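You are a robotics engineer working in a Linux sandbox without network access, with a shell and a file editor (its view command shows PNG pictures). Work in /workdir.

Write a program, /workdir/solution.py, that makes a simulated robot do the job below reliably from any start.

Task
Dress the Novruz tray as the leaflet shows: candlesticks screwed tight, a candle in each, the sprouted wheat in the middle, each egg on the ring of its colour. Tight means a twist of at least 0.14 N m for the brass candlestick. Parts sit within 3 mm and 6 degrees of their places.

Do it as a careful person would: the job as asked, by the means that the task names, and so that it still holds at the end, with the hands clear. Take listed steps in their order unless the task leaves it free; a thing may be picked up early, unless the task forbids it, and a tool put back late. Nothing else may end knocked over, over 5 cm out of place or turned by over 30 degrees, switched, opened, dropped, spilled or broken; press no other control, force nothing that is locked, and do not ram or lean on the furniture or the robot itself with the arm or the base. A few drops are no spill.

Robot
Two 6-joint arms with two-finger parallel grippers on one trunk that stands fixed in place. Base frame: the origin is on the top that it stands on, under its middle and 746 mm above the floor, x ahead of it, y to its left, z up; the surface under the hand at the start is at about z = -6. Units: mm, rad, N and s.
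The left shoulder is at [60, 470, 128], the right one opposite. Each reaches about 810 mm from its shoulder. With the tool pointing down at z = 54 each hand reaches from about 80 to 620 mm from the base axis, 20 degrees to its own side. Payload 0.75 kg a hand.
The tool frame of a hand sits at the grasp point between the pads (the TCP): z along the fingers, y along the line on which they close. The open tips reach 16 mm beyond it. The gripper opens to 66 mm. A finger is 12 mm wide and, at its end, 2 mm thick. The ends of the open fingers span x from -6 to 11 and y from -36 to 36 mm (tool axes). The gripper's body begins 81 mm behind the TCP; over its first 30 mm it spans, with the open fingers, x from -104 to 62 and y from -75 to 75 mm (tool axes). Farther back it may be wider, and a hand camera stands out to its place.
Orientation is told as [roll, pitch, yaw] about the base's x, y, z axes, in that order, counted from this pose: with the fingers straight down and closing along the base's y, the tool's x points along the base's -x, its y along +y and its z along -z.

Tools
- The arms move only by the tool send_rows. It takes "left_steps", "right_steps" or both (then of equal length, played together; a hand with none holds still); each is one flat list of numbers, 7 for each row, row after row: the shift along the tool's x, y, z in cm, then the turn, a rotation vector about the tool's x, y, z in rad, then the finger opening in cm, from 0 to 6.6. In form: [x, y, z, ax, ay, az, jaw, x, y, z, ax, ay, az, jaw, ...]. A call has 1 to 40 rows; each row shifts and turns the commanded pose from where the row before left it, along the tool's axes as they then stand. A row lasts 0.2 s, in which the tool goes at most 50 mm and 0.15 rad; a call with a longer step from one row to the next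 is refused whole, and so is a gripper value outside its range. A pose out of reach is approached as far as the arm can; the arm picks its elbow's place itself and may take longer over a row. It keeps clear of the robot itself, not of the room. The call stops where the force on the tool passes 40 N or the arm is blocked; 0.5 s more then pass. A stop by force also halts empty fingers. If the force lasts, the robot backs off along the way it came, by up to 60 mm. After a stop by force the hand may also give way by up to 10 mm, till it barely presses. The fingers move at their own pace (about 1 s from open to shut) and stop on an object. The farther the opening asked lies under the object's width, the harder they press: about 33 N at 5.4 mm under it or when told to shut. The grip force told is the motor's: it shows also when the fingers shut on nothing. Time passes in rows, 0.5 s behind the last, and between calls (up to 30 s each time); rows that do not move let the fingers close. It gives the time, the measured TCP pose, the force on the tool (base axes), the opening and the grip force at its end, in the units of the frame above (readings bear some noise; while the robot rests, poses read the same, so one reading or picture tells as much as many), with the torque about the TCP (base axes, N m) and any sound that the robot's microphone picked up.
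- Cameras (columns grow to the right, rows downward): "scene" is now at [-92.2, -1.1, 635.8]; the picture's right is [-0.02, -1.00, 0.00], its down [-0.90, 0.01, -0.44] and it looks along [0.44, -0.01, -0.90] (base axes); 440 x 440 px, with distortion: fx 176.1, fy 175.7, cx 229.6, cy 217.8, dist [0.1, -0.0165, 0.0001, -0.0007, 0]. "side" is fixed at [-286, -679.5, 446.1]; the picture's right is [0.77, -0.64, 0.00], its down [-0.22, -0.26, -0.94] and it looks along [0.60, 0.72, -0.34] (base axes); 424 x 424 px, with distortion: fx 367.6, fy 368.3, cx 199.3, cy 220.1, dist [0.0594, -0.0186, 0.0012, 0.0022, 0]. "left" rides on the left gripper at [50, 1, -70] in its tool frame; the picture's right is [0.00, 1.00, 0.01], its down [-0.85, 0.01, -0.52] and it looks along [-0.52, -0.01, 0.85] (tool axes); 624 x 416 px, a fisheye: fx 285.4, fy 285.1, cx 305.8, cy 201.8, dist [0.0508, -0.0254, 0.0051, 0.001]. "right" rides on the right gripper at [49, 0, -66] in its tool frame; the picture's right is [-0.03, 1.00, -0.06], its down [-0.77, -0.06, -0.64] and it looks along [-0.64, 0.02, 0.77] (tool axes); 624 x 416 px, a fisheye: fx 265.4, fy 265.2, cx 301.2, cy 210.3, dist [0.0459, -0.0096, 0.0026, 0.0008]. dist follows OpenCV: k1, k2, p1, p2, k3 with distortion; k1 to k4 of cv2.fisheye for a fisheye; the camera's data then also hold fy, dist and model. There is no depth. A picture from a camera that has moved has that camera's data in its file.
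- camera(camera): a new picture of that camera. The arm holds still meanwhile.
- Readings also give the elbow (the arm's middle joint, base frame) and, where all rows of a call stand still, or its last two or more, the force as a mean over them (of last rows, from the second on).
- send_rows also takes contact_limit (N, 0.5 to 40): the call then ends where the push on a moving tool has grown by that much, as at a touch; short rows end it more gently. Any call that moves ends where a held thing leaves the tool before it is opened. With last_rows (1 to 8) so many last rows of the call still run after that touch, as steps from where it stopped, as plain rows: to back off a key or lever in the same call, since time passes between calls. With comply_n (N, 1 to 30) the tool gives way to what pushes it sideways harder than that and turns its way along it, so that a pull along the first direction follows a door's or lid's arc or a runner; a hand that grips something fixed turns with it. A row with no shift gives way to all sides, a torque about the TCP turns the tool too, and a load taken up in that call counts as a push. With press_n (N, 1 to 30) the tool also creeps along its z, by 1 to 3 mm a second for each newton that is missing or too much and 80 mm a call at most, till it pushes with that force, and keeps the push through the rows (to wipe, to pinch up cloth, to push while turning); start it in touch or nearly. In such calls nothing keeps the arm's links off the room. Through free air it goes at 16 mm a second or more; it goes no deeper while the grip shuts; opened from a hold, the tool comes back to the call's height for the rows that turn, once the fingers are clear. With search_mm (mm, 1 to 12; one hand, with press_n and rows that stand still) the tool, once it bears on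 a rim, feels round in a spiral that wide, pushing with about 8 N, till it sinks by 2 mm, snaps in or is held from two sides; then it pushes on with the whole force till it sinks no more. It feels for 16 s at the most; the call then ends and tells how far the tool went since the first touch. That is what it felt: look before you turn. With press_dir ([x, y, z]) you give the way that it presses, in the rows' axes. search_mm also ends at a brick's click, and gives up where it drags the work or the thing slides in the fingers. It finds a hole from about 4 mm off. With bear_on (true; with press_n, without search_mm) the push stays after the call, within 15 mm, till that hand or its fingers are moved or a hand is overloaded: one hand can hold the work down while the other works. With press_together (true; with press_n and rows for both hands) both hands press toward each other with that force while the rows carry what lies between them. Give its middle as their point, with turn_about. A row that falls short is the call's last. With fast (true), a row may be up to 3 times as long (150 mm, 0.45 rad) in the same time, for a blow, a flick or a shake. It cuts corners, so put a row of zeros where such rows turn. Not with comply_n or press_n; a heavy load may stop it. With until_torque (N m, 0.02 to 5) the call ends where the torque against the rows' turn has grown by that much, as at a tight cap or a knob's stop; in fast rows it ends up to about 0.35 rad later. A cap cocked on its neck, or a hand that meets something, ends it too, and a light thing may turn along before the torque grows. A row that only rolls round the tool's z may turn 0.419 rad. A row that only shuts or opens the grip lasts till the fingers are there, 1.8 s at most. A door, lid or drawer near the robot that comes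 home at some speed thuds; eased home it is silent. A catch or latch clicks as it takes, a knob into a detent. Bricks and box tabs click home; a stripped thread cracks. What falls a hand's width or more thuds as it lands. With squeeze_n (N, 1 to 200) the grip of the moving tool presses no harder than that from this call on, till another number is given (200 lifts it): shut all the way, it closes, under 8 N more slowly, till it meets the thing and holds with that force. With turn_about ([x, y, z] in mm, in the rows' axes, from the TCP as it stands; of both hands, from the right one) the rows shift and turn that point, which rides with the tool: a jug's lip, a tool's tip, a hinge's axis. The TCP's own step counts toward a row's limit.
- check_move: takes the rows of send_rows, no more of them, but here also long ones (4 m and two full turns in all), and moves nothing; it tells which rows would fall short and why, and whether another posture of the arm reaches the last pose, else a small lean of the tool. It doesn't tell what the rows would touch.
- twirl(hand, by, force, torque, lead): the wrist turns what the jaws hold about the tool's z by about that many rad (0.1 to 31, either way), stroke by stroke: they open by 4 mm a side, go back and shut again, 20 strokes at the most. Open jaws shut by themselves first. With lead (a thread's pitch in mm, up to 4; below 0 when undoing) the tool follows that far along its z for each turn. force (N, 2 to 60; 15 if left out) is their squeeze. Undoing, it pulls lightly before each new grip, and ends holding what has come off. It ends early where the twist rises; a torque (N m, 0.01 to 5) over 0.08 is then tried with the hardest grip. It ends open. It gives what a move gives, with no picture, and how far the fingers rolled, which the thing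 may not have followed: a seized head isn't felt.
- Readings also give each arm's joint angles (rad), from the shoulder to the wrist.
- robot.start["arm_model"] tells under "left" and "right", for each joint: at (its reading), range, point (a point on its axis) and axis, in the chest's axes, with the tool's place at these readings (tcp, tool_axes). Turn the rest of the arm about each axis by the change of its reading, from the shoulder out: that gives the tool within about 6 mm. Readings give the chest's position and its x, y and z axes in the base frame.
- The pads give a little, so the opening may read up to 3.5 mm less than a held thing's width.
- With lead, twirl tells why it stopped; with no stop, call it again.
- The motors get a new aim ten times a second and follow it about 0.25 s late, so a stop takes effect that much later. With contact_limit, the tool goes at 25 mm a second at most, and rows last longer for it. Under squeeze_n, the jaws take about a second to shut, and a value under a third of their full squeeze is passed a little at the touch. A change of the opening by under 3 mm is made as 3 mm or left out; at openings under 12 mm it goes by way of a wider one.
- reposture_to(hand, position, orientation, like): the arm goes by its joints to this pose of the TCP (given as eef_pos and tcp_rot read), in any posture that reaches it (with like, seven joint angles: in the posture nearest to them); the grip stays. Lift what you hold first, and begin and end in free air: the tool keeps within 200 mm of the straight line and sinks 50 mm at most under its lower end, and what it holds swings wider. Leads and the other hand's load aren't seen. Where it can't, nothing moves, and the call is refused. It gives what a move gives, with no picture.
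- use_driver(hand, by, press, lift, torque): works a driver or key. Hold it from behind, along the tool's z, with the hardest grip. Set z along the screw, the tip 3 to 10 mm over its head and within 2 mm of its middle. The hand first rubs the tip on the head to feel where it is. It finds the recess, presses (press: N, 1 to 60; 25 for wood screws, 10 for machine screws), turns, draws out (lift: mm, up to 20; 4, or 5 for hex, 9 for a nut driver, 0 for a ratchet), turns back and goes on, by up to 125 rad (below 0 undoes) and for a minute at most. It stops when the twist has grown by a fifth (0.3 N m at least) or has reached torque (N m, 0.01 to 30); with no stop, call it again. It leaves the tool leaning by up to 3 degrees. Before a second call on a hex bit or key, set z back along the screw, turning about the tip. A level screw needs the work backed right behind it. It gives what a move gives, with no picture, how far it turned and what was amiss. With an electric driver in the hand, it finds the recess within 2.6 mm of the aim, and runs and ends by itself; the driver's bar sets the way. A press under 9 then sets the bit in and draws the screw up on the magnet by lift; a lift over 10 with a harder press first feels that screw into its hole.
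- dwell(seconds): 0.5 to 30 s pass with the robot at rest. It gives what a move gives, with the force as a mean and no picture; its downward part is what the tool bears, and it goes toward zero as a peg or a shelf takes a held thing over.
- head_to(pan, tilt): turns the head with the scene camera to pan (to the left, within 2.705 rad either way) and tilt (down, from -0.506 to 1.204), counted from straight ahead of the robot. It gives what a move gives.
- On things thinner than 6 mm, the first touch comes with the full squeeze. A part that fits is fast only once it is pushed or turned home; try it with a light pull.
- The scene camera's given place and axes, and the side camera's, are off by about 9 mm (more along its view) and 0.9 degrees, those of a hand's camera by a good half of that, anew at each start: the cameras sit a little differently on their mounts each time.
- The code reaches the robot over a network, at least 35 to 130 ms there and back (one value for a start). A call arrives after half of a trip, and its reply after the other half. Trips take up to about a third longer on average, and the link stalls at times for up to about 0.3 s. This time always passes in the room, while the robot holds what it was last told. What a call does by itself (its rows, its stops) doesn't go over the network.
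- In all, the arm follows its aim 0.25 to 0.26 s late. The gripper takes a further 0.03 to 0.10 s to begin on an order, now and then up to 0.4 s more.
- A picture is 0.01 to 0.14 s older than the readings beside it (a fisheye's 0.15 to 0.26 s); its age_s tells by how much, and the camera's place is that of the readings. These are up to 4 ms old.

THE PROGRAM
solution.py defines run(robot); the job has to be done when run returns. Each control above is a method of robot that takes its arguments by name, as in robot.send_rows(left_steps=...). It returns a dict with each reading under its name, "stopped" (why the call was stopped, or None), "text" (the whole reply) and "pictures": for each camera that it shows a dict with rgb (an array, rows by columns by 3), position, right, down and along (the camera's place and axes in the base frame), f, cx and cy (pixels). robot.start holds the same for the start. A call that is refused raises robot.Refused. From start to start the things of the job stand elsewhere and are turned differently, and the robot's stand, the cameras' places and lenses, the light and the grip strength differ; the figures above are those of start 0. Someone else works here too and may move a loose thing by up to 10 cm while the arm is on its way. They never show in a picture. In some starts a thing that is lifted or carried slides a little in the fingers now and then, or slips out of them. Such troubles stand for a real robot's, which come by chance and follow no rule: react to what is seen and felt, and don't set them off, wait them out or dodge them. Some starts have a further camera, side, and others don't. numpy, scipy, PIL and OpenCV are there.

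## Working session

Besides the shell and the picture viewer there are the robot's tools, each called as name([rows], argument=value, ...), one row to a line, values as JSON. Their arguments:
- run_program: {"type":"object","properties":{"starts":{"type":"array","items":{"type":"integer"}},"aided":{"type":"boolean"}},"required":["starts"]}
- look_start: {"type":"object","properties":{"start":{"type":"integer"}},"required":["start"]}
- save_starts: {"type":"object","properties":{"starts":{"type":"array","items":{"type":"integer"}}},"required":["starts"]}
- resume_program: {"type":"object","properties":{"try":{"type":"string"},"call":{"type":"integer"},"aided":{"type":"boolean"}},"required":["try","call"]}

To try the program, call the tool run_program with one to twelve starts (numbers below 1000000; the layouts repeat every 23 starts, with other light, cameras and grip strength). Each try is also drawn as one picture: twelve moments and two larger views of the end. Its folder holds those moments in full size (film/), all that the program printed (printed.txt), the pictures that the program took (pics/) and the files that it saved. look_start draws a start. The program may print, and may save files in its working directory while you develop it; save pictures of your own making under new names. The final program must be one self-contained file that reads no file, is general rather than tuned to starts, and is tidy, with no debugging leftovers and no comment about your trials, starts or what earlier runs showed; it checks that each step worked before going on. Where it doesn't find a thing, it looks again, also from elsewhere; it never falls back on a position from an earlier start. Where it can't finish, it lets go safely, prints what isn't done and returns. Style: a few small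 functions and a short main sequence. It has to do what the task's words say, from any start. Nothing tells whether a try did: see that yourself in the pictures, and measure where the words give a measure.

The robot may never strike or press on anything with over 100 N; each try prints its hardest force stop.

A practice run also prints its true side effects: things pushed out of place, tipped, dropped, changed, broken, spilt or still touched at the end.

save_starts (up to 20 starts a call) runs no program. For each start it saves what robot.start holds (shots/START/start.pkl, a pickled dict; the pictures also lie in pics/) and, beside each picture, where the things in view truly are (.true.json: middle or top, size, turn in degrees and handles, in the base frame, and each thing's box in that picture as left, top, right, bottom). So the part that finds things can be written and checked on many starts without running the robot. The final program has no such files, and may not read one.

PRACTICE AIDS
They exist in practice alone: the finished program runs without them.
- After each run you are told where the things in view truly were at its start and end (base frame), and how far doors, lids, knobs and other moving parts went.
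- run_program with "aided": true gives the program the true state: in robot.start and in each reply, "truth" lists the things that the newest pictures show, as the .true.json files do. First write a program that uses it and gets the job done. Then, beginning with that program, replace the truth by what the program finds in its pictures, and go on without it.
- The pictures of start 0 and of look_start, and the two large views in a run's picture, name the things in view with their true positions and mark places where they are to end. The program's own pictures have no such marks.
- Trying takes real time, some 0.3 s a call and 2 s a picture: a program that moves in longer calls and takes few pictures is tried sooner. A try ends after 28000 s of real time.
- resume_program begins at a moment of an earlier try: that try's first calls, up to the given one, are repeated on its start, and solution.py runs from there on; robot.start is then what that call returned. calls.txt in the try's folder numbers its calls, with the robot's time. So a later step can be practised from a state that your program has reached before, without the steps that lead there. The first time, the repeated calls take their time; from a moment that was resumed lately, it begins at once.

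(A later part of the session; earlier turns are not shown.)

View /workdir/v/a.png

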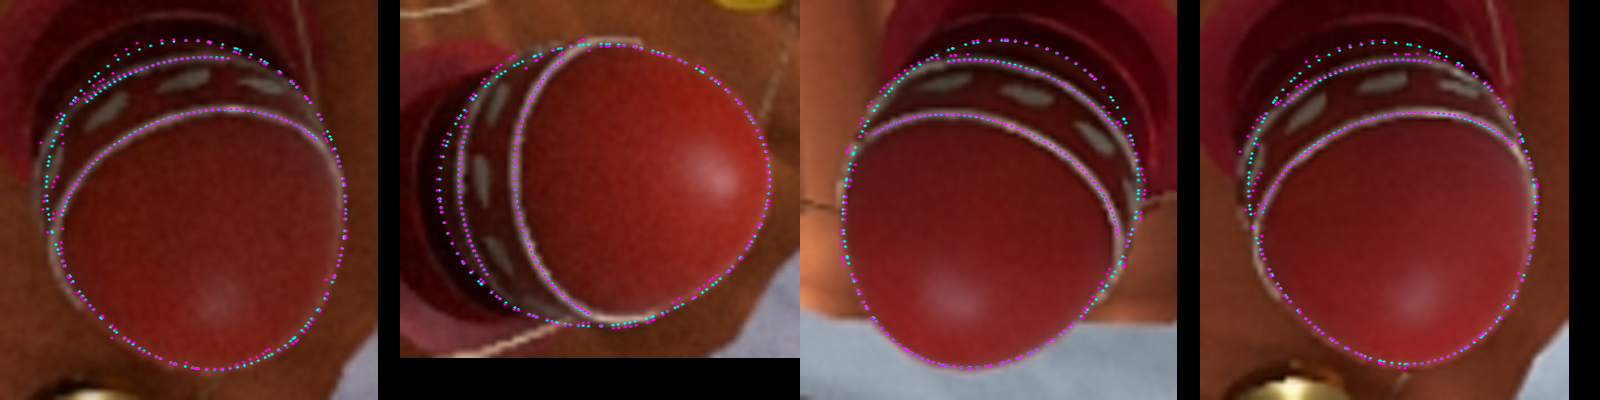

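```bash
cd /workdir; wc -l src/*.py; cat dev/build.sh; cat src/10_geometry.py src/20_shapes.py src/30_views.py
```

```text
  101 src/10_geometry.py
  128 src/20_shapes.py
  270 src/30_views.py
  217 src/40_arm.py
   91 src/45_moving.py
   45 src/50_calib.py
  294 src/60_table.py
   97 src/70_plan.py
  240 src/80_hands.py
   87 src/90_main.py
 1570 total
#!/bin/bash
# usage: build.sh [experiment.py]  -> dev build with recorder; build.sh final -> clean
cd /workdir; cat src/*.py > dev/sol.py
if [ "$1" = final ]; then cp dev/sol.py solution.py; else cat dev/sol.py ${1:+dev/$1} dev/rec.py > solution.py; fi
python3 -m py_compile solution.py
import collections
import contextlib
import copy
import functools
import itertools
import operator

import cv2
import numpy as np
from numpy.linalg import inv
from scipy import ndimage
from scipy.optimize import least_squares
from scipy.spatial import cKDTree
from scipy.spatial.transform import Rotation

# ---------------------------------------------------------------- geometry

X, Y, Z = np.eye(3)
DOWN = np.diag([-1.0, 1.0, -1.0])
FIRST, SECOND = operator.itemgetter(0), operator.itemgetter(1)


class Setback(Exception):
    """A step did not work out; the caller looks again and retries."""


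def norm(v):
    return np.linalg.norm(v, axis=-1)


def unit(v):
    return v / (norm(v)[..., None] + 1e-12)


def angle(a, b):
    return np.arctan2(norm(np.cross(a, b)), np.sum(a * b, -1))


def level(heading):
    return np.stack([np.cos(heading), np.sin(heading), 0 * heading], -1)


def around(count):
    return np.arange(count) * 2 * np.pi / count


def rot(vector):
    return Rotation.from_rotvec(vector).as_matrix()


def rotvec(R):
    return Rotation.from_matrix(R).as_rotvec()


def swing(a, b):
    """The smallest rotation that takes direction a to direction b."""
    return rot(unit(np.cross(a, b) + 1e-9 * X) * angle(a, b)[..., None])


def pose(R, p):
    p = np.asarray(p, float)
    T = np.zeros(np.broadcast_shapes(R.shape[:-2], p.shape[:-1]) + (4, 4))
    T[..., :3, :3], T[..., :3, 3], T[..., 3, 3] = R, p, 1
    return T


def shift(v):
    return pose(np.eye(3), v)


def nudge(x):
    """The pose of a rotation vector in degrees and a shift."""
    return pose(rot(np.radians(x[:3])), x[3:6])


def apply(T, points):
    return points @ np.swapaxes(T[..., :3, :3], -1, -2) + (T[..., None, :3, 3] if T.ndim > 2 else T[:3, 3])


def grid(*axes):
    return np.stack(np.meshgrid(*axes, indexing="ij"), -1).reshape(-1, len(axes)).astype(float)


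def blend(at, marks, values):
    return np.stack([np.interp(at, marks, column) for column in np.transpose(values)], -1)


def size(T):
    return norm(T[:3, 0])


def rigid(T):
    return pose(T[:3, :3] / size(T), T[:3, 3])


def tilt(T, other=np.eye(4)):
    return np.degrees(angle(T[:3, 2], other[:3, 2]))


def apart(T, other):
    return norm((T - other)[:3, 3])


# ---------------------------------------------------------------- shapes


def trace(line, step):
    """Evenly spaced points and tangents along a polyline."""
    line = np.array(line, float)
    run = np.r_[0, np.cumsum(norm(np.diff(line, axis=0)))]
    at = np.arange(step / 2, run[-1], step)
    return blend(at, run, line), unit(np.diff(line, axis=0))[np.searchsorted(run, at) - 1]


def revolve(points, count):
    return (points[:, None, :1] * level(around(count)) + points[:, None, 1:] * Z).reshape(-1, 3)


def circles(rims, density=1.3):
    return np.vstack([np.zeros((0, 3))] + [revolve(np.array([rim]), int(12 + density * rim[0])) for rim in rims])


class Shape:
    """A body of revolution at nominal size: its (radius, height) profile, sharp rims and painted stripes."""

    def __init__(self, profile, rims=(), at=(0, 0, 0), limbs=(-99, 99), stripes=(), density=1.3):
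        self.profile, self.at = np.array(profile, float), np.array(at, float)
        self.radius, self.top = self.profile.max(0)
        self.foot = self.profile[:, 1].min()
        points, tangents = trace(profile, 1.2)
        side = (abs(tangents[:, 0]) < 0.9999) & (points[:, 1] > limbs[0]) & (points[:, 1] < limbs[1])
        self.skin, self.normals = revolve(points[side], 64), revolve(tangents[side, ::-1] * [1, -1], 64)
        index = np.arange(len(self.skin)).reshape(-1, 64)
        pairs = np.r_[np.c_[index.ravel(), np.roll(index, 1, 1).ravel()], np.c_[index[:-1].ravel(), index[1:].ravel()]]
        self.pairs = pairs[angle(*self.normals[pairs.T]) < 0.3].T
        self.cloud, self.rims, self.stripes = circles(trace(profile, 3)[0]) + at, circles(rims, density), circles(stripes, 7)
        self.section = np.zeros((int((self.top - self.foot + 3) * 5), int((self.radius + 2) * 5)), np.uint8)
        cv2.fillPoly(self.section, [np.int32(np.round((self.profile - [0, self.foot - 1]) * 5))], 1)
        self.section = cv2.erode(self.section, np.ones((5, 5))) > 0

    def hides(self, points, eye, depth):
        """Whether the body lies within depth in front of each point, as seen from eye."""
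        ray = points[:, None] + unit(eye - points)[:, None] * np.arange(0.8, depth, 0.9)[:, None]
        row = np.clip((ray[..., 2] - self.foot + 1) * 5 + 0.5, 0, len(self.section) - 1)
        column = np.minimum(np.hypot(ray[..., 0], ray[..., 1]) * 5 + 0.5, self.section.shape[1] - 1)
        return self.section[row.astype(int), column.astype(int)].any(1)

    def edges(self, eye):
        """Points and tangents of the edges that show from eye, and which of them lie on stripes."""
        eye = eye - self.at
        facing = np.sum((eye - self.skin) * self.normals, 1)
        a, b = self.pairs[:, facing[self.pairs].prod(0) < 0]
        limb = self.skin[a] + (self.skin[b] - self.skin[a]) * (facing[a] / (facing[a] - facing[b]))[:, None]
        stripes = self.stripes[angle(self.stripes * [1, 1, 0.6], eye - self.stripes) < 1.25]
        points = np.vstack([stripes, self.rims, limb])
        tangents = np.vstack([np.cross(Z, stripes), np.cross(Z, self.rims), np.cross(eye - limb, self.normals[a])])
        shown = ~self.hides(points, eye, min(4 * (self.top - self.foot), 50))
        return points[shown] + self.at, unit(tangents[shown]), np.flatnonzero(shown) < len(stripes)


class Panel:
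    """A flat rectangle, given by a corner and its two sides."""

    def __init__(self, corner, first, second, shows=True):
        corners = corner + np.array([(0, 0), (1, 0), (1, 1), (0, 1), (0, 0)]) @ [first, second]
        self.points, self.tangents = (part[:len(part) * shows] for part in trace(corners, norm(np.array(first)) / 40))
        self.cloud = corner + grid(*[np.linspace(0, 1, int(norm(np.array(side)) / 3)) for side in (first, second)]) @ [first, second]

    def edges(self, eye):
        return self.points, self.tangents, np.zeros(len(self.points), bool)


class Model:
    """What a thing looks like.

    rests: the ways it rests, as (tilt in degrees, height of its origin). weights: how much lightness, the two
    colour axes and saturation tell of its edges. plain: the height below which it lacks its colour.
    slack: how far off, in mm, its edges can be sought without mixing them up.
    """

    def __init__(self, parts, rests=(), weights=(0.7, 1, 1, 0), plain=-999, slack=0):
        self.parts, self.rests, self.weights, self.slack = parts, rests, weights, slack
        self.cloud = np.vstack([part.cloud for part in parts])
        self.coloured = self.cloud[self.cloud[:, 2] > plain]
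        self.heart = self.coloured.mean(0)

    def edges(self, eye):
        return map(np.concatenate, zip(*[part.edges(eye) for part in self.parts]))


def tube(inner, outer, foot, top, at, rims=()):
    profile = [(inner, foot), (outer, foot), (outer, top), (inner, top), (inner, foot)]
    return Shape(profile, [*profile[2:4], *rims], at, (0, 0))


def egg_profile():
    t = np.linspace(np.pi, 0, 41)
    radius = np.sin(t) * (1 - 0.1 * np.cos(t))
    return np.c_[22 * radius / radius.max(), 28 * np.cos(t)]


TRAY_FLOOR, TRAY_RADIUS, STUD_SEAT, STUD_TOP, RING_TOP, EGG_SEAT = 8.2, 135.0, 11.0, 19.5, 20.0, 19.2
THREAD, TIGHT = 4.0, 0.14
RINGS = {"green": (50, 75, 0), "blue": (-50, 75, 0), "red": (-50, -75, 0), "yellow": (50, -75, 0)}
STUDS = [(96, 0, 0), (-96, 0, 0)]
FLANGE = [(16.7, 8.6), (21.8, 8.6), (21.8, RING_TOP), (16.7, RING_TOP), (16.7, 8.6)]
STUD = [(0, STUD_SEAT), (2.8, STUD_SEAT), (2.8, STUD_TOP), (0, STUD_TOP)]
TRAY_OUTLINE = Model([Shape(FLANGE, [(28.9, 8.6)], at, (0, 0)) for at in RINGS.values()]
                     + [Shape(STUD, [(14.8, STUD_SEAT)], at, (0, 0)) for at in STUDS], (), (0.35, 1, 1, 0))
TRAY = Model([tube(16.7, 21.8, 8.6, RING_TOP, at, [(28.9, 8.6), (21.8, 8.6), (16.7, 9)]) for at in RINGS.values()]
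             + [Shape(STUD, [(14.8, STUD_SEAT), STUD[2]], at, (0, 0)) for at in STUDS]
             + [tube(26.3, 29.9, TRAY_FLOOR, 17.7, (0, 0, 0)),
                Shape([(0, 0), (120, 0), (TRAY_RADIUS, 17), (120, TRAY_FLOOR), (0, TRAY_FLOOR)], limbs=(0, 0))])
NESTS = grid([-40, 40], [-40, 40], [0])
HOLDERS = [(-55, 60, 0), (5, 60, 0)]
STAND = Model([Panel((-85, -85, 0), 170 * X, 170 * Y)] + [tube(16.7, 23, 0, 12, at) for at in NESTS], [(0, 8)])
BOARD = Model([Panel((-95, -95, 0), 190 * X, 190 * Y)] + [tube(11.5, 19, 0, 26, at) for at in HOLDERS], [(0, 8)])
LEAFLET = Model([Panel((0, -210, 0), 420 * Y, (-141, 0, -265)), Panel((0, -210, 0), 420 * Y, (52, 0, -265), False)], [(0, 265)])
EGG = Model([Shape(egg_profile(), stripes=[(21.9, -7.3), (21.4, 4.9)])], [(92, 25), (45, 39), (0, 39)], (0.2, 1, 1, 0.3))
BRASS = np.array([(0, -27.5), (15.8, -27.5), (15.8, -23.6), (6.4, -15.3), (9.3, -9.6), (6.7, -4.7), (13.8, 1.7), (20.9, 2.3),
                  (20.9, 4.4), (14.1, 4.4), (14.1, 25.2), (15.05, 27.4), (11.15, 27.4), (10.2, 26.3), (10.2, 6.3), (0, 6.3)])
STICK = Model([Shape(BRASS, BRASS[[1, 2, 7, 8, 11, 12, 13, 14]])],
              [(81, 19), (65, 19), (96, 19), (0, 32), (180, 32)], (0.5, 0.3, 0.3, 1))
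RIBBON = [(21.7, 10.2), (21.4, 20.3)]
WHEAT = [(0, -50), (25, -50), (25.1, -38.7), (27.8, -31), (28.2, -28.6), (27.6, -8.5), (22.4, -8.5), *RIBBON, (27, 52), (0, 52)]
POT = Model([Shape(WHEAT, [(25, -50), (26.8, -8.5), *RIBBON], limbs=(-50, -8.5), density=3)],
            [(90, 28), (0, 56)], (0.55, 0.6, 0.6, 0), plain=-8, slack=8)
CANDLE = Model([Shape([(0, -62.8), (7.5, -62.8), (9.7, -60), (9.7, 25), (9.6, 38), (8.1, 56.3), (1.7, 65.7), (0, 65.7)],
                      [(9.7, -60)], limbs=(-60, 99))], [(0, 71), (90, 14)], (0.2, 1, 1, 0.3))


# ---------------------------------------------------------------- pictures

# Hue, its tolerance and the least saturation.
HUES = {"red": (359, 16, 0.2), "yellow": (47, 14, 0.4), "green": (125, 48, 0.15), "blue": (230, 28, 0.25),
        "brass": (35, 11, 0.48), "grass": (110, 45, 0.15)}
# How far a fit may turn (degrees) and shift a model.
LOOSE, UPRIGHT, FLAT = (10, 10, 0.001, 5, 5, 5), (0.02, 0.02, 0.001, 5, 5, 3), (0.001, 0.001, 3, 10, 10, 0.02)
SNUG, SLIGHT = (0.5, 0.5, 0.001, 2, 2, 2), (0.05, 0.05, 0.1, 0.7, 0.7, 0.5)


def sample(image, uv):
    if not uv.size:
        return np.zeros(uv.shape[:2] + image.shape[2:])
    uv = np.float32(uv)
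    return cv2.remap(image, uv[..., 0], uv[..., 1], cv2.INTER_LINEAR)


def hsv(rgb):
    return cv2.split(cv2.cvtColor(np.float32(rgb) / 255, cv2.COLOR_RGB2HSV))


class View:
    """A picture with its lens and the pose of its camera."""

    def __init__(self, picture):
        self.lens, self.rgb = picture, cv2.GaussianBlur(np.uint8(picture["rgb"]), (0, 0), 0.6)
        axes = np.array([picture[name] for name in ("right", "down", "along")]).T
        self.pose = pose(Rotation.from_matrix(axes).as_matrix(), picture["position"])
        lab = cv2.GaussianBlur(cv2.cvtColor(np.float32(picture["rgb"]) / 255, cv2.COLOR_RGB2Lab), (0, 0), 0.6)
        _, s, v = hsv(self.rgb)
        self.channels = np.dstack([lab, 100 * s * v / (v + 0.03)])
        row, column = np.indices(v.shape) - (np.reshape(v.shape, (2, 1, 1)) - 1) / 2
        self.clear = np.float32(np.minimum(row.max() - abs(row), column.max() - np.hypot(column, row * self.fisheye)) - 1)

    @property
    def fisheye(self):
        return self.lens["model"] == "fisheye"

    def project(self, points, camera=None):
        x, y, z = np.moveaxis(apply(inv(self.pose if camera is None else camera), points), -1, 0)
        k = self.lens["dist"]
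        if self.fisheye:
            r = np.hypot(x, y) + 1e-9
            t = np.arctan2(r, z)
            gain = t * np.polyval([*k[3::-1], 1], np.minimum(t * t, 2)) / r
            u, v = x * gain, y * gain
        else:
            x, y = x / np.maximum(z, 1), y / np.maximum(z, 1)
            r = np.minimum(x * x + y * y, 4)
            gain = np.polyval([k[4], k[1], k[0], 1], r)
            u = x * gain + 2 * k[2] * x * y + k[3] * (r + 2 * x * x)
            v = y * gain + 2 * k[3] * x * y + k[2] * (r + 2 * y * y)
        return np.stack([self.lens["f"] * u + self.lens["cx"], self.lens["fy"] * v + self.lens["cy"]], -1)

    def tint(self, colour, uv):
        """How much the picture has the named colour at these pixels, from 0 to 1."""
        hue, width, pale = HUES[colour]
        h, s, v = hsv(sample(self.rgb, uv))
        off = np.square(((h - hue + 540) % 360 - 180) / width)
        return np.exp(-np.minimum(off * off, 30)) * np.clip((s - pale) / 0.25, 0, 1) * np.clip((v * s - 0.04) / 0.04, 0, 1)

    def without(self, clouds):
        """The same view, blind where the clouds of points stand in it."""
        view, shown = copy.copy(self), np.uint8(self.clear > 0)
        for cloud in clouds:
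            ahead = cloud[angle(cloud - self.pose[:3, 3], self.pose[:3, 2]) < 1.4]
            if len(ahead):
                cv2.fillConvexPoly(shown, cv2.convexHull(np.int32(self.project(ahead))), 0)
        view.clear = cv2.distanceTransform(shown, cv2.DIST_L2, 3)
        return view

    def match(self, model, T, reach, slip=0):
        """Pair the edge points of a model at T with the picture's edges up to reach pixels away."""
        points, tangents, striped = model.edges(apply(inv(T), self.pose[:3, 3]))
        uv = self.project(apply(T, points))
        along = unit(self.project(apply(T, points + 0.1 * tangents)) - uv)
        uv, across = uv + slip, along[:, ::-1] * [1, -1]
        steps = np.arange(-reach - 2.5, reach + 2.6, 0.5)
        line = uv[:, None] + steps[:, None] * across[:, None]
        colours = sum(sample(self.channels, line + side * along[:, None]) for side in (-1.2, 0, 1.2)) / 3
        white = colours[..., 0] - norm(colours[..., 1:])
        strength = np.where(striped[:, None], white[:, 3:-3] - (white[:, 6:] + white[:, :-6]) / 2,
                            norm((colours[:, 4:-2] - colours[:, 2:-4]) * model.weights))
        before, here, after, steps = strength[:, :-2], strength[:, 1:-1], strength[:, 2:], steps[4:-4]
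        peak = (here >= before) & (here > after) & (here > np.maximum(2, 0.3 * here.max(1, keepdims=True)))
        merit = np.sqrt(peak * abs(here)) * np.exp(-0.75 * (steps / reach) ** 2)
        offsets = steps + 0.25 * (before - after) / np.minimum(before - 2 * here + after, -1e-6)
        offset = np.take_along_axis(offsets, merit.argmax(1)[:, None], 1)
        shown = sample(self.clear, uv[None])[0] > reach + 1.5
        keep = shown & peak.any(1)
        return Match(self, points[keep], (uv + offset * across)[keep], across[keep], shown.sum(), len(shown))


class Match:
    """Model points with the picture edges they belong to."""

    def __init__(self, view, points, targets, across, shown, total):
        self.view, self.points, self.targets, self.across = view, points, targets, across
        self.shown, self.total = shown, total

    def misses(self, T, camera=None):
        return np.sum((self.view.project(apply(T, self.points), camera) - self.targets) * self.across, 1)


def solve(misses, x, spread, noise, rounds, trust=0.1):
    """Robust Gauss-Newton steps on pixel misses, with x expected within spread of zero."""
    for _ in range(rounds):
        miss = misses(x)
        slope = np.array([misses(x + step) - miss for step in np.diag(spread) * 1e-3]).T * 1e3
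        step = np.zeros(len(x))
        for _ in range(3):
            weighted = slope.T * (trust / (noise ** 2 + (miss + slope @ step) ** 2))
            step = -np.linalg.solve(weighted @ slope + np.eye(len(x)), weighted @ miss + x / spread)
        x = x + step * spread
    return x


def fit(model, T, views, reaches, spread, least=1):
    """Move a model from T onto the edges in the views; gives its pose and its support.

    The support is the share found of the edge points that should show, or of least points if that is more.
    Each of several views may be shifted by a pixel or two, since its camera's pose is not exact.
    """
    spread = np.r_[spread, [0.12 if len(views) > 1 else 0.001] * 2 * len(views)]
    x = np.zeros(len(spread))
    for reach in reaches:
        matches = [view.match(model, T @ nudge(x), reach, slip) for view, slip in zip(views, x[6:].reshape(-1, 2))]

        def misses(x):
            moved = T @ nudge(x)
            return np.concatenate([m.misses(moved) + m.across @ slip for m, slip in zip(matches, x[6:].reshape(-1, 2))])

        x = solve(misses, x, spread, reach / 5, 1, 1.0)
    expected = max(sum(match.shown for match in matches), min(0.5 * matches[0].total, 100), least)
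    return T @ nudge(x), np.sum(abs(misses(x)) < 0.8) / expected


def overhead(views, xs, ys, z, measure):
    """Maps of the level plane at height z: what measure(view, pixels) gives, averaged over the views."""
    total, weight = 0, 0.03
    points = grid(xs, ys, [z]).reshape(len(xs), len(ys), 3)
    for view in views:
        uv, steep = view.project(points), unit(view.pose[:3, 3] - points)[..., 2].clip(0)
        share = (sample(view.clear, uv) > 3) * steep ** (4 if len(views) > 1 else 0)
        total, weight = total + share * np.array(measure(view, uv)), weight + share
    return np.float32(total / weight)


def evidence(colour, view, uv):
    """Edges, by their doubled direction, and a colour."""
    shades = sample(view.channels, uv) * np.float32([0.5, 0.7, 0.7, 0.7])
    slope = cv2.Sobel(shades, -1, 0, 1) + 1j * cv2.Sobel(shades, -1, 1, 0)
    edge = np.sum(slope ** 2, -1) / (np.sum(abs(slope) ** 2, -1) + 300)
    return edge.real, edge.imag, view.tint(colour, uv) if colour else 0 * edge.real


def covered(view, uv):
    """How unlike the bare, grey table the picture is at these pixels, from 0 to 1."""
    rgb = sample(view.rgb, uv)
    _, s, v = hsv(rgb)
    shades = np.log(rgb + 8.0)
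    shades -= np.median(shades[(s < 0.3) & (v > 0.25)], 0)
    light = shades.mean(-1)
    return np.clip(norm(shades - light[..., None]) / 0.2 + (-0.3 - light).clip(0) / 0.6 - 0.3, 0, 1)


def broad(image, radius):
    """What is left of a map without the patches that are smaller than radius, in cells."""
    return cv2.morphologyEx(image, cv2.MORPH_OPEN, cv2.getStructuringElement(cv2.MORPH_ELLIPSE, (int(radius) * 2 + 1,) * 2))


def stencil(model, R, cell):
    """What a model turned by R should look like in the evidence maps."""
    points, tangents, striped = model.edges(inv(R) @ (400 * Z))
    points, tangents = points @ R.T, unit(tangents @ R.T)
    near = abs(points[:, 2]) < 25
    half = int(abs(R[:2] @ model.cloud.T).max() / cell) + 6
    edge, body = np.zeros((2 * half + 1,) * 2, complex), np.zeros((2 * half + 1,) * 2, bool)
    np.add.at(edge, tuple(np.int32(points[near, :2].T / cell + half + 0.5)), -(tangents[near] @ [1, 1j, 0]) ** 2)
    body[tuple(np.int32(R[:2] @ model.coloured.T / cell + half + 0.5))] = True
    edge, body = ndimage.gaussian_filter(edge, 0.8) / max(near.sum(), 1), ndimage.binary_closing(body, iterations=2)
    beside = ndimage.binary_dilation(body, iterations=5) & ~ndimage.binary_dilation(body, iterations=2)
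    return np.float32([edge.real, edge.imag, body / body.sum() - 0.7 * beside / beside.sum()])


def spot(model, colour, views, floor, extent, headings, cell):
    """Likely poses of a model that rests within extent of the origin of floor, whose scale it takes; best first."""
    xs, ys = (np.arange(m - e, m + e, cell) for m, e in zip(floor[:2, 3], extent))
    found, maps = [], {}
    for lean, height in model.rests:
        z = floor[2, 3] + size(floor) * height
        if z not in maps:
            maps[z] = overhead(views, xs, ys, z, functools.partial(evidence, colour))
            maps[z][2] -= broad(maps[z][2], 38 / cell)
        for heading in headings[:None if lean % 180 or len(model.parts) > 1 else 1]:
            R = size(floor) * rot(heading * Z) @ rot(np.radians(lean) * Y)
            scores = [cv2.filter2D(m, -1, k, borderType=cv2.BORDER_CONSTANT) for m, k in zip(maps[z], stencil(model, R, cell))]
            score = sum(scores) * (np.clip(scores[2] / 0.15, 0, 1) if colour else 1)
            peaks = (score == cv2.dilate(score, np.ones((9, 9)))) & (score > max(0.3 * score.max(), 0.02))
            found += [(score[i, j], pose(R, [xs[i], ys[j], z])) for i, j in np.argwhere(peaks)]
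    return [T for _, T in sorted(found, key=FIRST, reverse=True)]


def distinct(model, found, places, turns):
    """The best few turns at each of the best few places among poses that are sorted best first."""
    groups = []
    for T in found:
        group = next((group for group in groups if norm(apply(group[0] - T, model.heart)[:2]) < 26), [])
        if not group and len(groups) < places:
            groups.append(group)
        if len(group) < turns and all(norm((T - other)[:3, 1:3].T).sum() > 0.6 for other in group):
            group.append(T)
    return groups


def best_views(views, point, count):
    """The views that show a point best: near, from above and clear of the fingers."""
    def worth(view):
        ray = view.pose[:3, 3] - point
        return min(sample(view.clear, view.project(point)[None, None]).item(), 25) * ray[2] / norm(ray) ** 2

    return sorted(views, key=worth, reverse=True)[:count]


def tinted(model, colour, T, views):
    """How much of a model at T has its colour in the views."""
    points = apply(T, 0.7 * model.coloured[::7])
    shown = [sample(view.clear, view.project(points)[None]) > 2 for view in views]
    tints = [view.tint(colour, view.project(points)[None]) for view in views]
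    return np.sum(np.multiply(shown, tints)) / (np.sum(shown) + 1)


def polish(model, T, views, enough=0.85):
    """Fit a model closely, also from leaning poses, lest it stays on the wrong rim or stripe."""
    widest = max(11, model.slack * views[0].lens["f"] / apart(T, views[0].pose))
    reaches = [reach for reach in (30, 22, 16, 11, 8, 6, 4, 3, 2, 2) if reach <= widest]
    least = 1 + 0.9 * sum(view.match(model, T, reaches[-1]).shown for view in views)
    T, support = fit(model, T, views, reaches, SNUG, least)
    while support < enough:
        leaning = [T @ nudge([*lean, 0, 0, 0]) for lean in (0 * Z, *13 * level(around(5)), *26 * level(around(7)))]
        other, better = max((fit(model, guess, views, reaches, LOOSE, least) for guess in leaning), key=SECOND)
        if better < support + 0.06:
            break
        T, support = other, better
    return T, support


def spot_tray(view, middle, extent, scales=np.arange(0.85, 1.16, 0.05)):
    """A rough pose of the tray, scale included, from the pattern of its coloured rings."""
    xs, ys = (np.arange(m - extent, m + extent, 3.0) for m in middle[:2])
    r = norm(grid(*[np.arange(-42, 43, 3)] * 2)).reshape(29, 29)
    ring, beside = (r > 16) & (r < 28), (r < 11) | ((r > 33) & (r < 42))
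    kernel = ring / ring.sum() - beside / beside.sum()
    uv = view.project(grid(xs, ys, [middle[2] + 14])).reshape(len(xs), len(ys), 2)
    maps = [cv2.filter2D(view.tint(colour, uv), -1, kernel) for colour in RINGS]
    best = (-1, None)
    for scale, heading in itertools.product(scales, around(120)):
        R = scale * rot(heading * Z)
        score = sum(np.roll(m, -np.int32(np.round((R @ at)[:2] / 3)), (0, 1)) for m, at in zip(maps, RINGS.values()))
        i, j = np.unravel_index(score.argmax(), score.shape)
        if score[i, j] > best[0]:
            best = (score[i, j], pose(R, [xs[i], ys[j], middle[2]]))
    return best[1]


def fit_tray(views, T, spread=(5, 5, 5, 20, 20, 20)):
    T, _ = fit(TRAY_OUTLINE, T, views, (10, 8, 6, 4), spread)
    return fit(TRAY, T, views, (4, 3, 2, 1.5), spread)
```

```bash
cd /workdir; cat src/40_arm.py src/45_moving.py
```

```text
# ---------------------------------------------------------------- arms

UPPER_ARM, FOREARM, HAND = 305.94, 300.0, 199.7
GAZE = np.array([-0.55, 0, 0.835])  # from a hand's camera to its pads
JOINT_LOW = np.array([-2.9, -0.9, 0.36, -2.0, 0.3, -2.9])
JOINT_HIGH = np.array([2.9, 1.36, 2.75, 2.0, 2.1, 2.9])
# How far the joint zeros, the arm's stand and the camera's mount may be off.
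ERROR_SPREAD = np.r_[np.radians([1.5, 1, 1.2, 3, 2, 1.5]), [0.5, 0.5, 0.01, 3, 3, 0.3], [0.3, 0.3, 0.3, 4, 4, 4]]


def forward(shoulder, q):
    """Tool poses for joint angles (waist, upper arm, elbow, forearm roll, wrist pitch, wrist roll)."""
    upper = Rotation.from_euler("ZY", q[..., :2])
    fore = upper * Rotation.from_rotvec(q[..., 2:3] * Y)
    tool = fore * Rotation.from_euler("ZYZ", q[..., 3:])
    return pose(tool.as_matrix(), shoulder + UPPER_ARM * upper.apply(Z) + FOREARM * fore.apply(Z) + HAND * tool.apply(Z))


def inverse(shoulder, T, bend=0.0):
    """Joint angles for tool poses; where one is out of reach, the elbow's angle is bend."""
    x, y, z = np.moveaxis(T[..., :3, 3] - HAND * T[..., :3, 2] - shoulder, -1, 0)
    cosine = (x * x + y * y + z * z - UPPER_ARM ** 2 - FOREARM ** 2) / (2 * UPPER_ARM * FOREARM)
    elbow = np.arccos(np.clip(cosine, -1, np.cos(bend)))
    waist = np.arctan2(y, x)
    upper = np.arctan2(np.hypot(x, y), z) - np.arctan2(FOREARM * np.sin(elbow), UPPER_ARM + FOREARM * np.cos(elbow))
    M = Rotation.from_euler("ZY", np.stack([waist, upper + elbow], -1)).inv().as_matrix() @ T[..., :3, :3]
    return np.stack([waist, upper, elbow, np.arctan2(M[..., 1, 2], M[..., 0, 2]),
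                     np.arccos(np.clip(M[..., 2, 2], -1, 1)), np.arctan2(M[..., 2, 1], -M[..., 2, 0])], -1)


def in_range(q, beyond=0.0):
    return np.all((q > JOINT_LOW - beyond) & (q < JOINT_HIGH + beyond), -1)


def finger_points(gap):
    """Points on either finger, in the tool frame."""
    sections = [(-22, 24, 33), (-26, 33, 33), (-21, 25, 29), (-8, 14, 10), (-2, 8.5, 2)]
    heights = [16, 12, 7, 1, -6, -15, -26, -38, -50, -65]
    finger = np.vstack([grid([low, (low + high) / 2, high], gap / 2 + np.linspace(0, thick, 2 + int(thick / 20)), [z])
                        for z, (low, high, thick) in zip(heights, blend(heights, [-81, -50, -38, 0, 16], sections))])
    return finger, finger * [1, -1, 1]


@functools.lru_cache(40)
def hand_points(gap):
    """Points on the whole hand, in the tool frame."""
    rail = grid(np.linspace(-30, 30, 6), np.linspace(-75, 75, 13), [-81, -107])
    spine = trace([(-35, 0, -90), (-92, 0, -90), (-113, 0, -99), (-124, 0, -122), (-92, 0, -153)], 12)[0]
    bracket = np.vstack([spine + y * Y for y in np.linspace(-23, 23, 5)])
    wrist = revolve(grid([42], np.linspace(-230, -125, 7)), 16)
    return np.vstack([*finger_points(gap), rail, bracket, grid([38, 50, 62], [-8, 8], [-70, -93]), wrist])


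def lead(q, way):
    """How far the aim of the soft, sticky joints has to run ahead of q while they move that way."""
    far = (UPPER_ARM * np.sin(q[..., 1:2]) + FOREARM * np.sin(q[..., 1:2] + q[..., 2:3]) - 250) / 290
    sag = [0, -8, -7, 1, -1, 0] + far * [0, -14.5, 0, 0, 0, 0]
    friction = [5.3, 5, 4.3, 3, 2.7, 2.5] + far.clip(0) * [0, 9.5, 0, 0, 0, 0]
    return (sag + way * friction) / 1000


class Arm:
    """One arm. Joint angles q are as the motors read them; poses are true ones, by way of the calibration."""

    def __init__(self, robot, side):
        self.robot, self.side, self.sign = robot, side, 1 if side == "left" else -1
        self.shoulder = np.add(robot.start["chest position"], robot.start["arm_model"][side]["point"][1])
        self.errors = np.zeros(len(ERROR_SPREAD))
        self.read(robot.start)
        self.aim, self.adrift, self.way, self.trim = self.q, True, np.ones(6), np.zeros(6)
        self.jaw, self.held, self.load, self.partner = 66.0, None, np.zeros((0, 3)), None
        self.mount = inv(forward(self.shoulder, self.q)) @ View(robot.start["pictures"][side]).pose

    def read(self, reply):
        R = Rotation.from_euler("xyz", reply[self.side + "_tcp_rot"]).as_matrix() @ DOWN
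        self.q = inverse(self.shoulder, pose(R, reply[self.side + "_eef_pos"]))
        self.gap, self.readings = reply[self.side + "_finger_gap"], list(reply[self.side + "_joint angles"])
        return reply

    def base(self):
        foot = self.shoulder * [1, 1, 0]
        return shift(foot) @ nudge(self.errors[6:12]) @ shift(-foot)

    def tool(self, q=None):
        return self.base() @ forward(self.shoulder, (self.q if q is None else q) + self.errors[:6])

    def joints(self, T):
        return inverse(self.shoulder, inv(self.base()) @ T, 0.34 + self.errors[2]) - self.errors[:6]

    def camera(self):
        return self.mount @ nudge(self.errors[12:])

    def outline(self, q, hand):
        """Where points of the hand, and points on the forearm, are for rows of joint angles."""
        T = self.tool(q)
        along = Rotation.from_euler("ZY", np.c_[q[:, 0], q[:, 1] + q[:, 2]]).as_matrix()
        forearm = apply(pose(along, T[:, :3, 3] - HAND * T[:, :3, 2]), grid([28], [-28, 0, 28], np.arange(-180, 0, 20)))
        return np.concatenate([apply(T, hand), forearm], 1)

    def look(self):
        """A picture by the hand's camera, taken once the arm has come to rest."""
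        for _ in range(4):
            view = View(self.robot.camera(camera=self.side)["pictures"][self.side])
            before, self.q = self.q, inverse(self.shoulder, view.pose @ inv(self.mount))
            dbg('creep', (self.q - before) * 1000)
            if abs(self.q - before).max() < 0.003:
                break
        view.arm, view.q, view.pose = self, self.q, self.tool() @ self.camera()
        return view

    def past_fingers(self, view):
        return view.without(apply(self.tool(), finger) for finger in finger_points(self.gap))

    def aimed(self, eye, target, heading, lean):
        """Tool poses that put the camera at eye and show target lean rad off the fingers' direction."""
        R = rot(np.multiply.outer(heading, Z)) @ DOWN
        R = swing(R @ [-np.sin(lean), 0, np.cos(lean)], unit(target - eye)) @ R
        return pose(R, eye - R @ self.camera()[:3, 3])

    def line(self, q, step):
        """Joint angles along a straight shift of the tool from q, as far as the joints allow."""
        q = self.joints(shift(np.linspace(0, step, 3 + int(norm(step) / 25))) @ self.tool(q))
        return q.clip(JOINT_LOW - 0.04, JOINT_HIGH + 0.04)

    def rows(self, path, pace, rest):
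        """Rows for send_rows that ease the arm along a path of joint angles, pace mm a row at most."""
        aims = [self.aim]
        for a, b in zip([self.q, *path], path):
            self.way = np.where(abs(b - a) > 0.0015, np.sign(b - a), self.way)
            q = np.linspace(a, b, 30)
            aims += list(q + lead(q, self.way) + self.trim)
        T = forward(self.shoulder, np.array(aims))
        steps = inv(T[:-1]) @ T[1:]
        run = np.r_[0, np.cumsum(np.maximum(norm(steps[:, :3, 3]) / pace, norm(rotvec(steps[:, :3, :3])) * 330 / pace))]
        speeds = np.array([0.2])
        while speeds.sum() < run[-1]:
            ramp = np.minimum(0.2 + 0.4 * np.arange(len(speeds) + 1), 1)
            speeds = np.minimum(ramp, ramp[::-1])
        T = forward(self.shoulder, blend(np.r_[0, np.cumsum(speeds) / speeds.sum(), [1] * rest] * run[-1], run, aims))
        steps = inv(T[:-1]) @ T[1:]
        self.aim = aims[-1]
        return np.c_[steps[:, :3, 3] / 10, rotvec(steps[:, :3, :3]), np.full(len(steps), self.jaw / 10)]

    def call(self, control, **arguments):
        """Use one of the robot's controls; gives what stopped it, if anything. A stop resets the aims of both arms."""
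        try:
            reply = self.read(control(**arguments))
        except self.robot.Refused as refusal:
            return str(refusal)
        if reply["stopped"]:
            self.partner.aim, self.partner.adrift = self.partner.q, True
        self.partner.read(reply)
        return reply["stopped"] or next((name for name in reply if "out of reach" in name), None)

    def send(self, rows, **options):
        return self.call(self.robot.send_rows, **{self.side + "_steps": np.ravel(rows).tolist()}, **options)

    def follow(self, path, pace=46, rest=0):
        rows = self.rows(path, pace, rest)
        for first in range(0, len(rows), 40):
            trouble = self.send(rows[first:first + 40])
            if trouble:
                self.aim, self.adrift = self.q, True
                raise Setback(trouble)
        dbg('LEAD', self.side, len(rows), *np.round(np.r_[self.q, self.aim - self.q, path[-1] - self.q] * 1000, 1), *self.way)

    def anchor(self):
        """Make sure of the commanded pose again, after calls that shift it by themselves."""
        T = forward(self.shoulder, self.aim)
        orientation = Rotation.from_matrix(T[:3, :3] @ DOWN).as_euler("xyz")
        self.adrift = self.call(self.robot.reposture_to, hand=self.side, position=T[:3, 3].tolist(),
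                                orientation=orientation.tolist(), like=self.readings)
        self.trim *= 0

    def ease(self, *poses, pace=7):
        """Take the tool slowly through poses near by."""
        path = self.joints(np.array(poses))
        short = norm((self.tool(path) - poses)[:, :3, 3]).max()
        if short > 1 or abs(path - self.q).max() > 0.8 or not in_range(path, 0.15).all():
            raise Setback("the pose is out of reach")
        self.follow(path, pace)

    def settle(self, T, point=Z, tolerance=np.inf):
        """Ease the tool to T through free air, correcting till a point that rides with it lies within tolerance."""
        for attempt in range(5):
            self.ease(T)
            lag = self.joints(T) - self.q
            if abs(lag + self.trim).max() > 0.05:
                self.trim *= 0
                raise Setback("something holds the arm up")
            self.trim = np.clip(self.trim + 0.6 * lag, -0.025, 0.025)
            miss = apply(self.tool(), point) - apply(T, point)
            dbg('settle', miss, (self.q - self.joints(T)) * 1000)
            if norm(miss * [1, 1, 0.4]) < tolerance * (1 + 0.2 * attempt):
                break

    def stay(self, sink=0.0):
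        """Aim at where the arm is, or sink mm lower, so that it neither pulls nor leans on anything."""
        self.way = np.zeros(6)
        self.follow([self.joints(shift(-sink * Z) @ self.tool()) if sink else self.q])

    def roll(self, by, torque):
        """Turn the wrist, slowly, till the twist has grown by torque; tells whether it has."""
        stopped = self.send([[0, 0, 0, 0, 0, by / 40, self.jaw / 10]] * 40, until_torque=torque)
        self.aim = self.q if stopped else self.aim + [0, 0, 0, 0, 0, by]
        self.adrift = self.adrift or stopped
        dbg('roll', by, self.q[5], self.gap, REC.last)
        if stopped and "torque" not in stopped:
            raise Setback(stopped)
        return bool(stopped)

    def grip(self, jaw, squeeze=200):
        self.jaw = jaw
        self.send([[0, 0, 0, 0, 0, 0, jaw / 10]] * 3, squeeze_n=squeeze)
        dbg('grip', jaw, self.gap)


# ---------------------------------------------------------------- moving clear of things


class Relief:
    """A height map of all that stands on the table."""

    CELL, CORNER, CELLS = 2.0, np.array([-200, -760]), (500, 760)
    MARGINS = np.float32([-6, -2, 0, 2, 4, 6, 10, 16, 28])

    def __init__(self, points, floor):
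        top = np.full(self.CELLS, floor, np.float32)
        np.maximum.at(top, self.cells(points), points[:, 2])
        self.top = cv2.morphologyEx(top, cv2.MORPH_CLOSE, np.ones((3, 3)))
        layers = []
        for margin in self.MARGINS:
            span = np.arange(-abs(margin), abs(margin) + 1, self.CELL)
            disc = np.uint8(np.hypot(span, span[:, None]) <= abs(margin) + 0.5)
            layers.append((cv2.dilate if margin > 0 else cv2.erode)(self.top, disc))
        self.layers = np.stack(layers, -1)

    def cells(self, points):
        index = np.clip(np.int32((points[..., :2] - self.CORNER) / self.CELL + 0.5), 0, np.subtract(self.CELLS, 1))
        return index[..., 0], index[..., 1]

    def clearance(self, points):
        return np.minimum(np.float32(points[..., 2:]) - self.layers[self.cells(points)], self.MARGINS).max(-1)

    def risk(self, arm, q, opening=None):
        """How near the arm comes to things: 0 with room to spare, 1 at a touch.

        With an opening, the hand is about to grip or let go, and its fingertips need little room.
        """
        room, hand = (6, hand_points(opening)) if opening else (28, np.vstack([hand_points(arm.gap), arm.load]))
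        points = arm.outline(q, hand)
        up = norm(points[0] - apply(arm.tool(q[0]), 16 * Z))
        wanted, doubt = np.minimum(room + 0.16 * up, 28), np.minimum(0.02 * up, 4)
        return ((wanted - np.maximum(self.clearance(points), -12)) / (wanted - doubt)).max(1).clip(0)

    def screened(self, eyes, target):
        """The share of the target's surroundings that is hidden from each eye."""
        ends = target + 15 * level(around(5))[:, None] + 8 * Z
        rays = ends + unit(eyes[:, None, None] - ends) * np.arange(20, 260, 8)[:, None]
        return (rays[..., 2] < self.top[self.cells(rays)]).any(2).mean(1)


# Swerves of waist, upper arm and elbow in the middle of a route.
ARCHES = [(0, 0, 0), (0, -0.3, 0.15), (0, -0.35, 0.5), (0, -0.7, 0.8), (0, 0, -0.3), (0.35, -0.2, 0.1), (-0.35, -0.2, 0.1)]


def routes(arm, goal):
    """Paths of joint angles that go up, across and down, each with its detour."""
    heights = (0, 30, 70, 130, 220)
    ups, downs = ([arm.line(q, height * Z) for height in heights] for q in (arm.q, goal))
    share = np.linspace(0, 1, 10 + int(abs(goal - arm.q).max() * 14))[:, None]
    for (rise, up), (fall, down), arch in itertools.product(zip(heights, ups), zip(heights, downs), ARCHES):
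        across = up[-1] + share * (down[-1] - up[-1]) + np.sin(np.pi * share) * [*arch, 0, 0, 0]
        across = across.clip(JOINT_LOW - 0.04, JOINT_HIGH + 0.04)
        path = np.vstack([up[1:], across[1:-1], down[:0:-1], goal])
        if not rise + fall or abs(np.diff(path, axis=0)).max() < 0.6:
            yield (rise + fall) / 100 + 3 * norm(arch), across, path


def travel(arm, goal, relief, rest=0):
    """Go to joint angles by the shortest route that keeps clear of things."""
    if arm.adrift and relief.risk(arm, arm.q[None])[0] == 0 and arm.tool()[2, 3] > 100:
        arm.anchor()
    best = (None, np.inf)
    for detour, across, path in sorted(routes(arm, goal), key=FIRST):
        if detour < best[1]:
            risk = relief.risk(arm, across)
            best = min(best, (path, detour + 12 * risk.max() ** 2 + 8 * risk.mean()), key=SECOND)
    dbg('travel', best[1])
    arm.trim *= np.exp(-3 * abs(goal - arm.q).max())
    arm.follow(best[0], rest=rest)


def vantage(arm, target, distance, relief, screens, taken, axis):
    """Joint angles for a clear picture of target, unlike the views already taken and not along an axis."""
    zenith, azimuth, stretch, heading = grid([0.1, 0.3, 0.5, 0.75], around(8), [1, 1.25, 1.6], around(12)).T
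    ways = np.sin(zenith)[:, None] * level(azimuth) + np.cos(zenith)[:, None] * Z
    eyes = target + ways * distance * stretch[:, None]
    q = arm.joints(arm.aimed(eyes, target, heading, 0.25))
    cost = 0.5 * abs(q - arm.q).max(1) + 3 * zenith ** 2 + 2 * stretch + 100 * ~in_range(q)
    cost += 8 * np.maximum(abs(ways @ axis) - 0.7, 0) / 0.3
    for view in taken:
        cost += 5 * np.maximum(0.65 - angle(ways, view.pose[:3, 3] - target), 0)
    best = np.argsort(cost)[:400]
    cost = cost[best] + 8 * relief.risk(arm, q[best]) + 4 * screens.screened(eyes[best], target)
    return q[best[cost.argmin()]]
```

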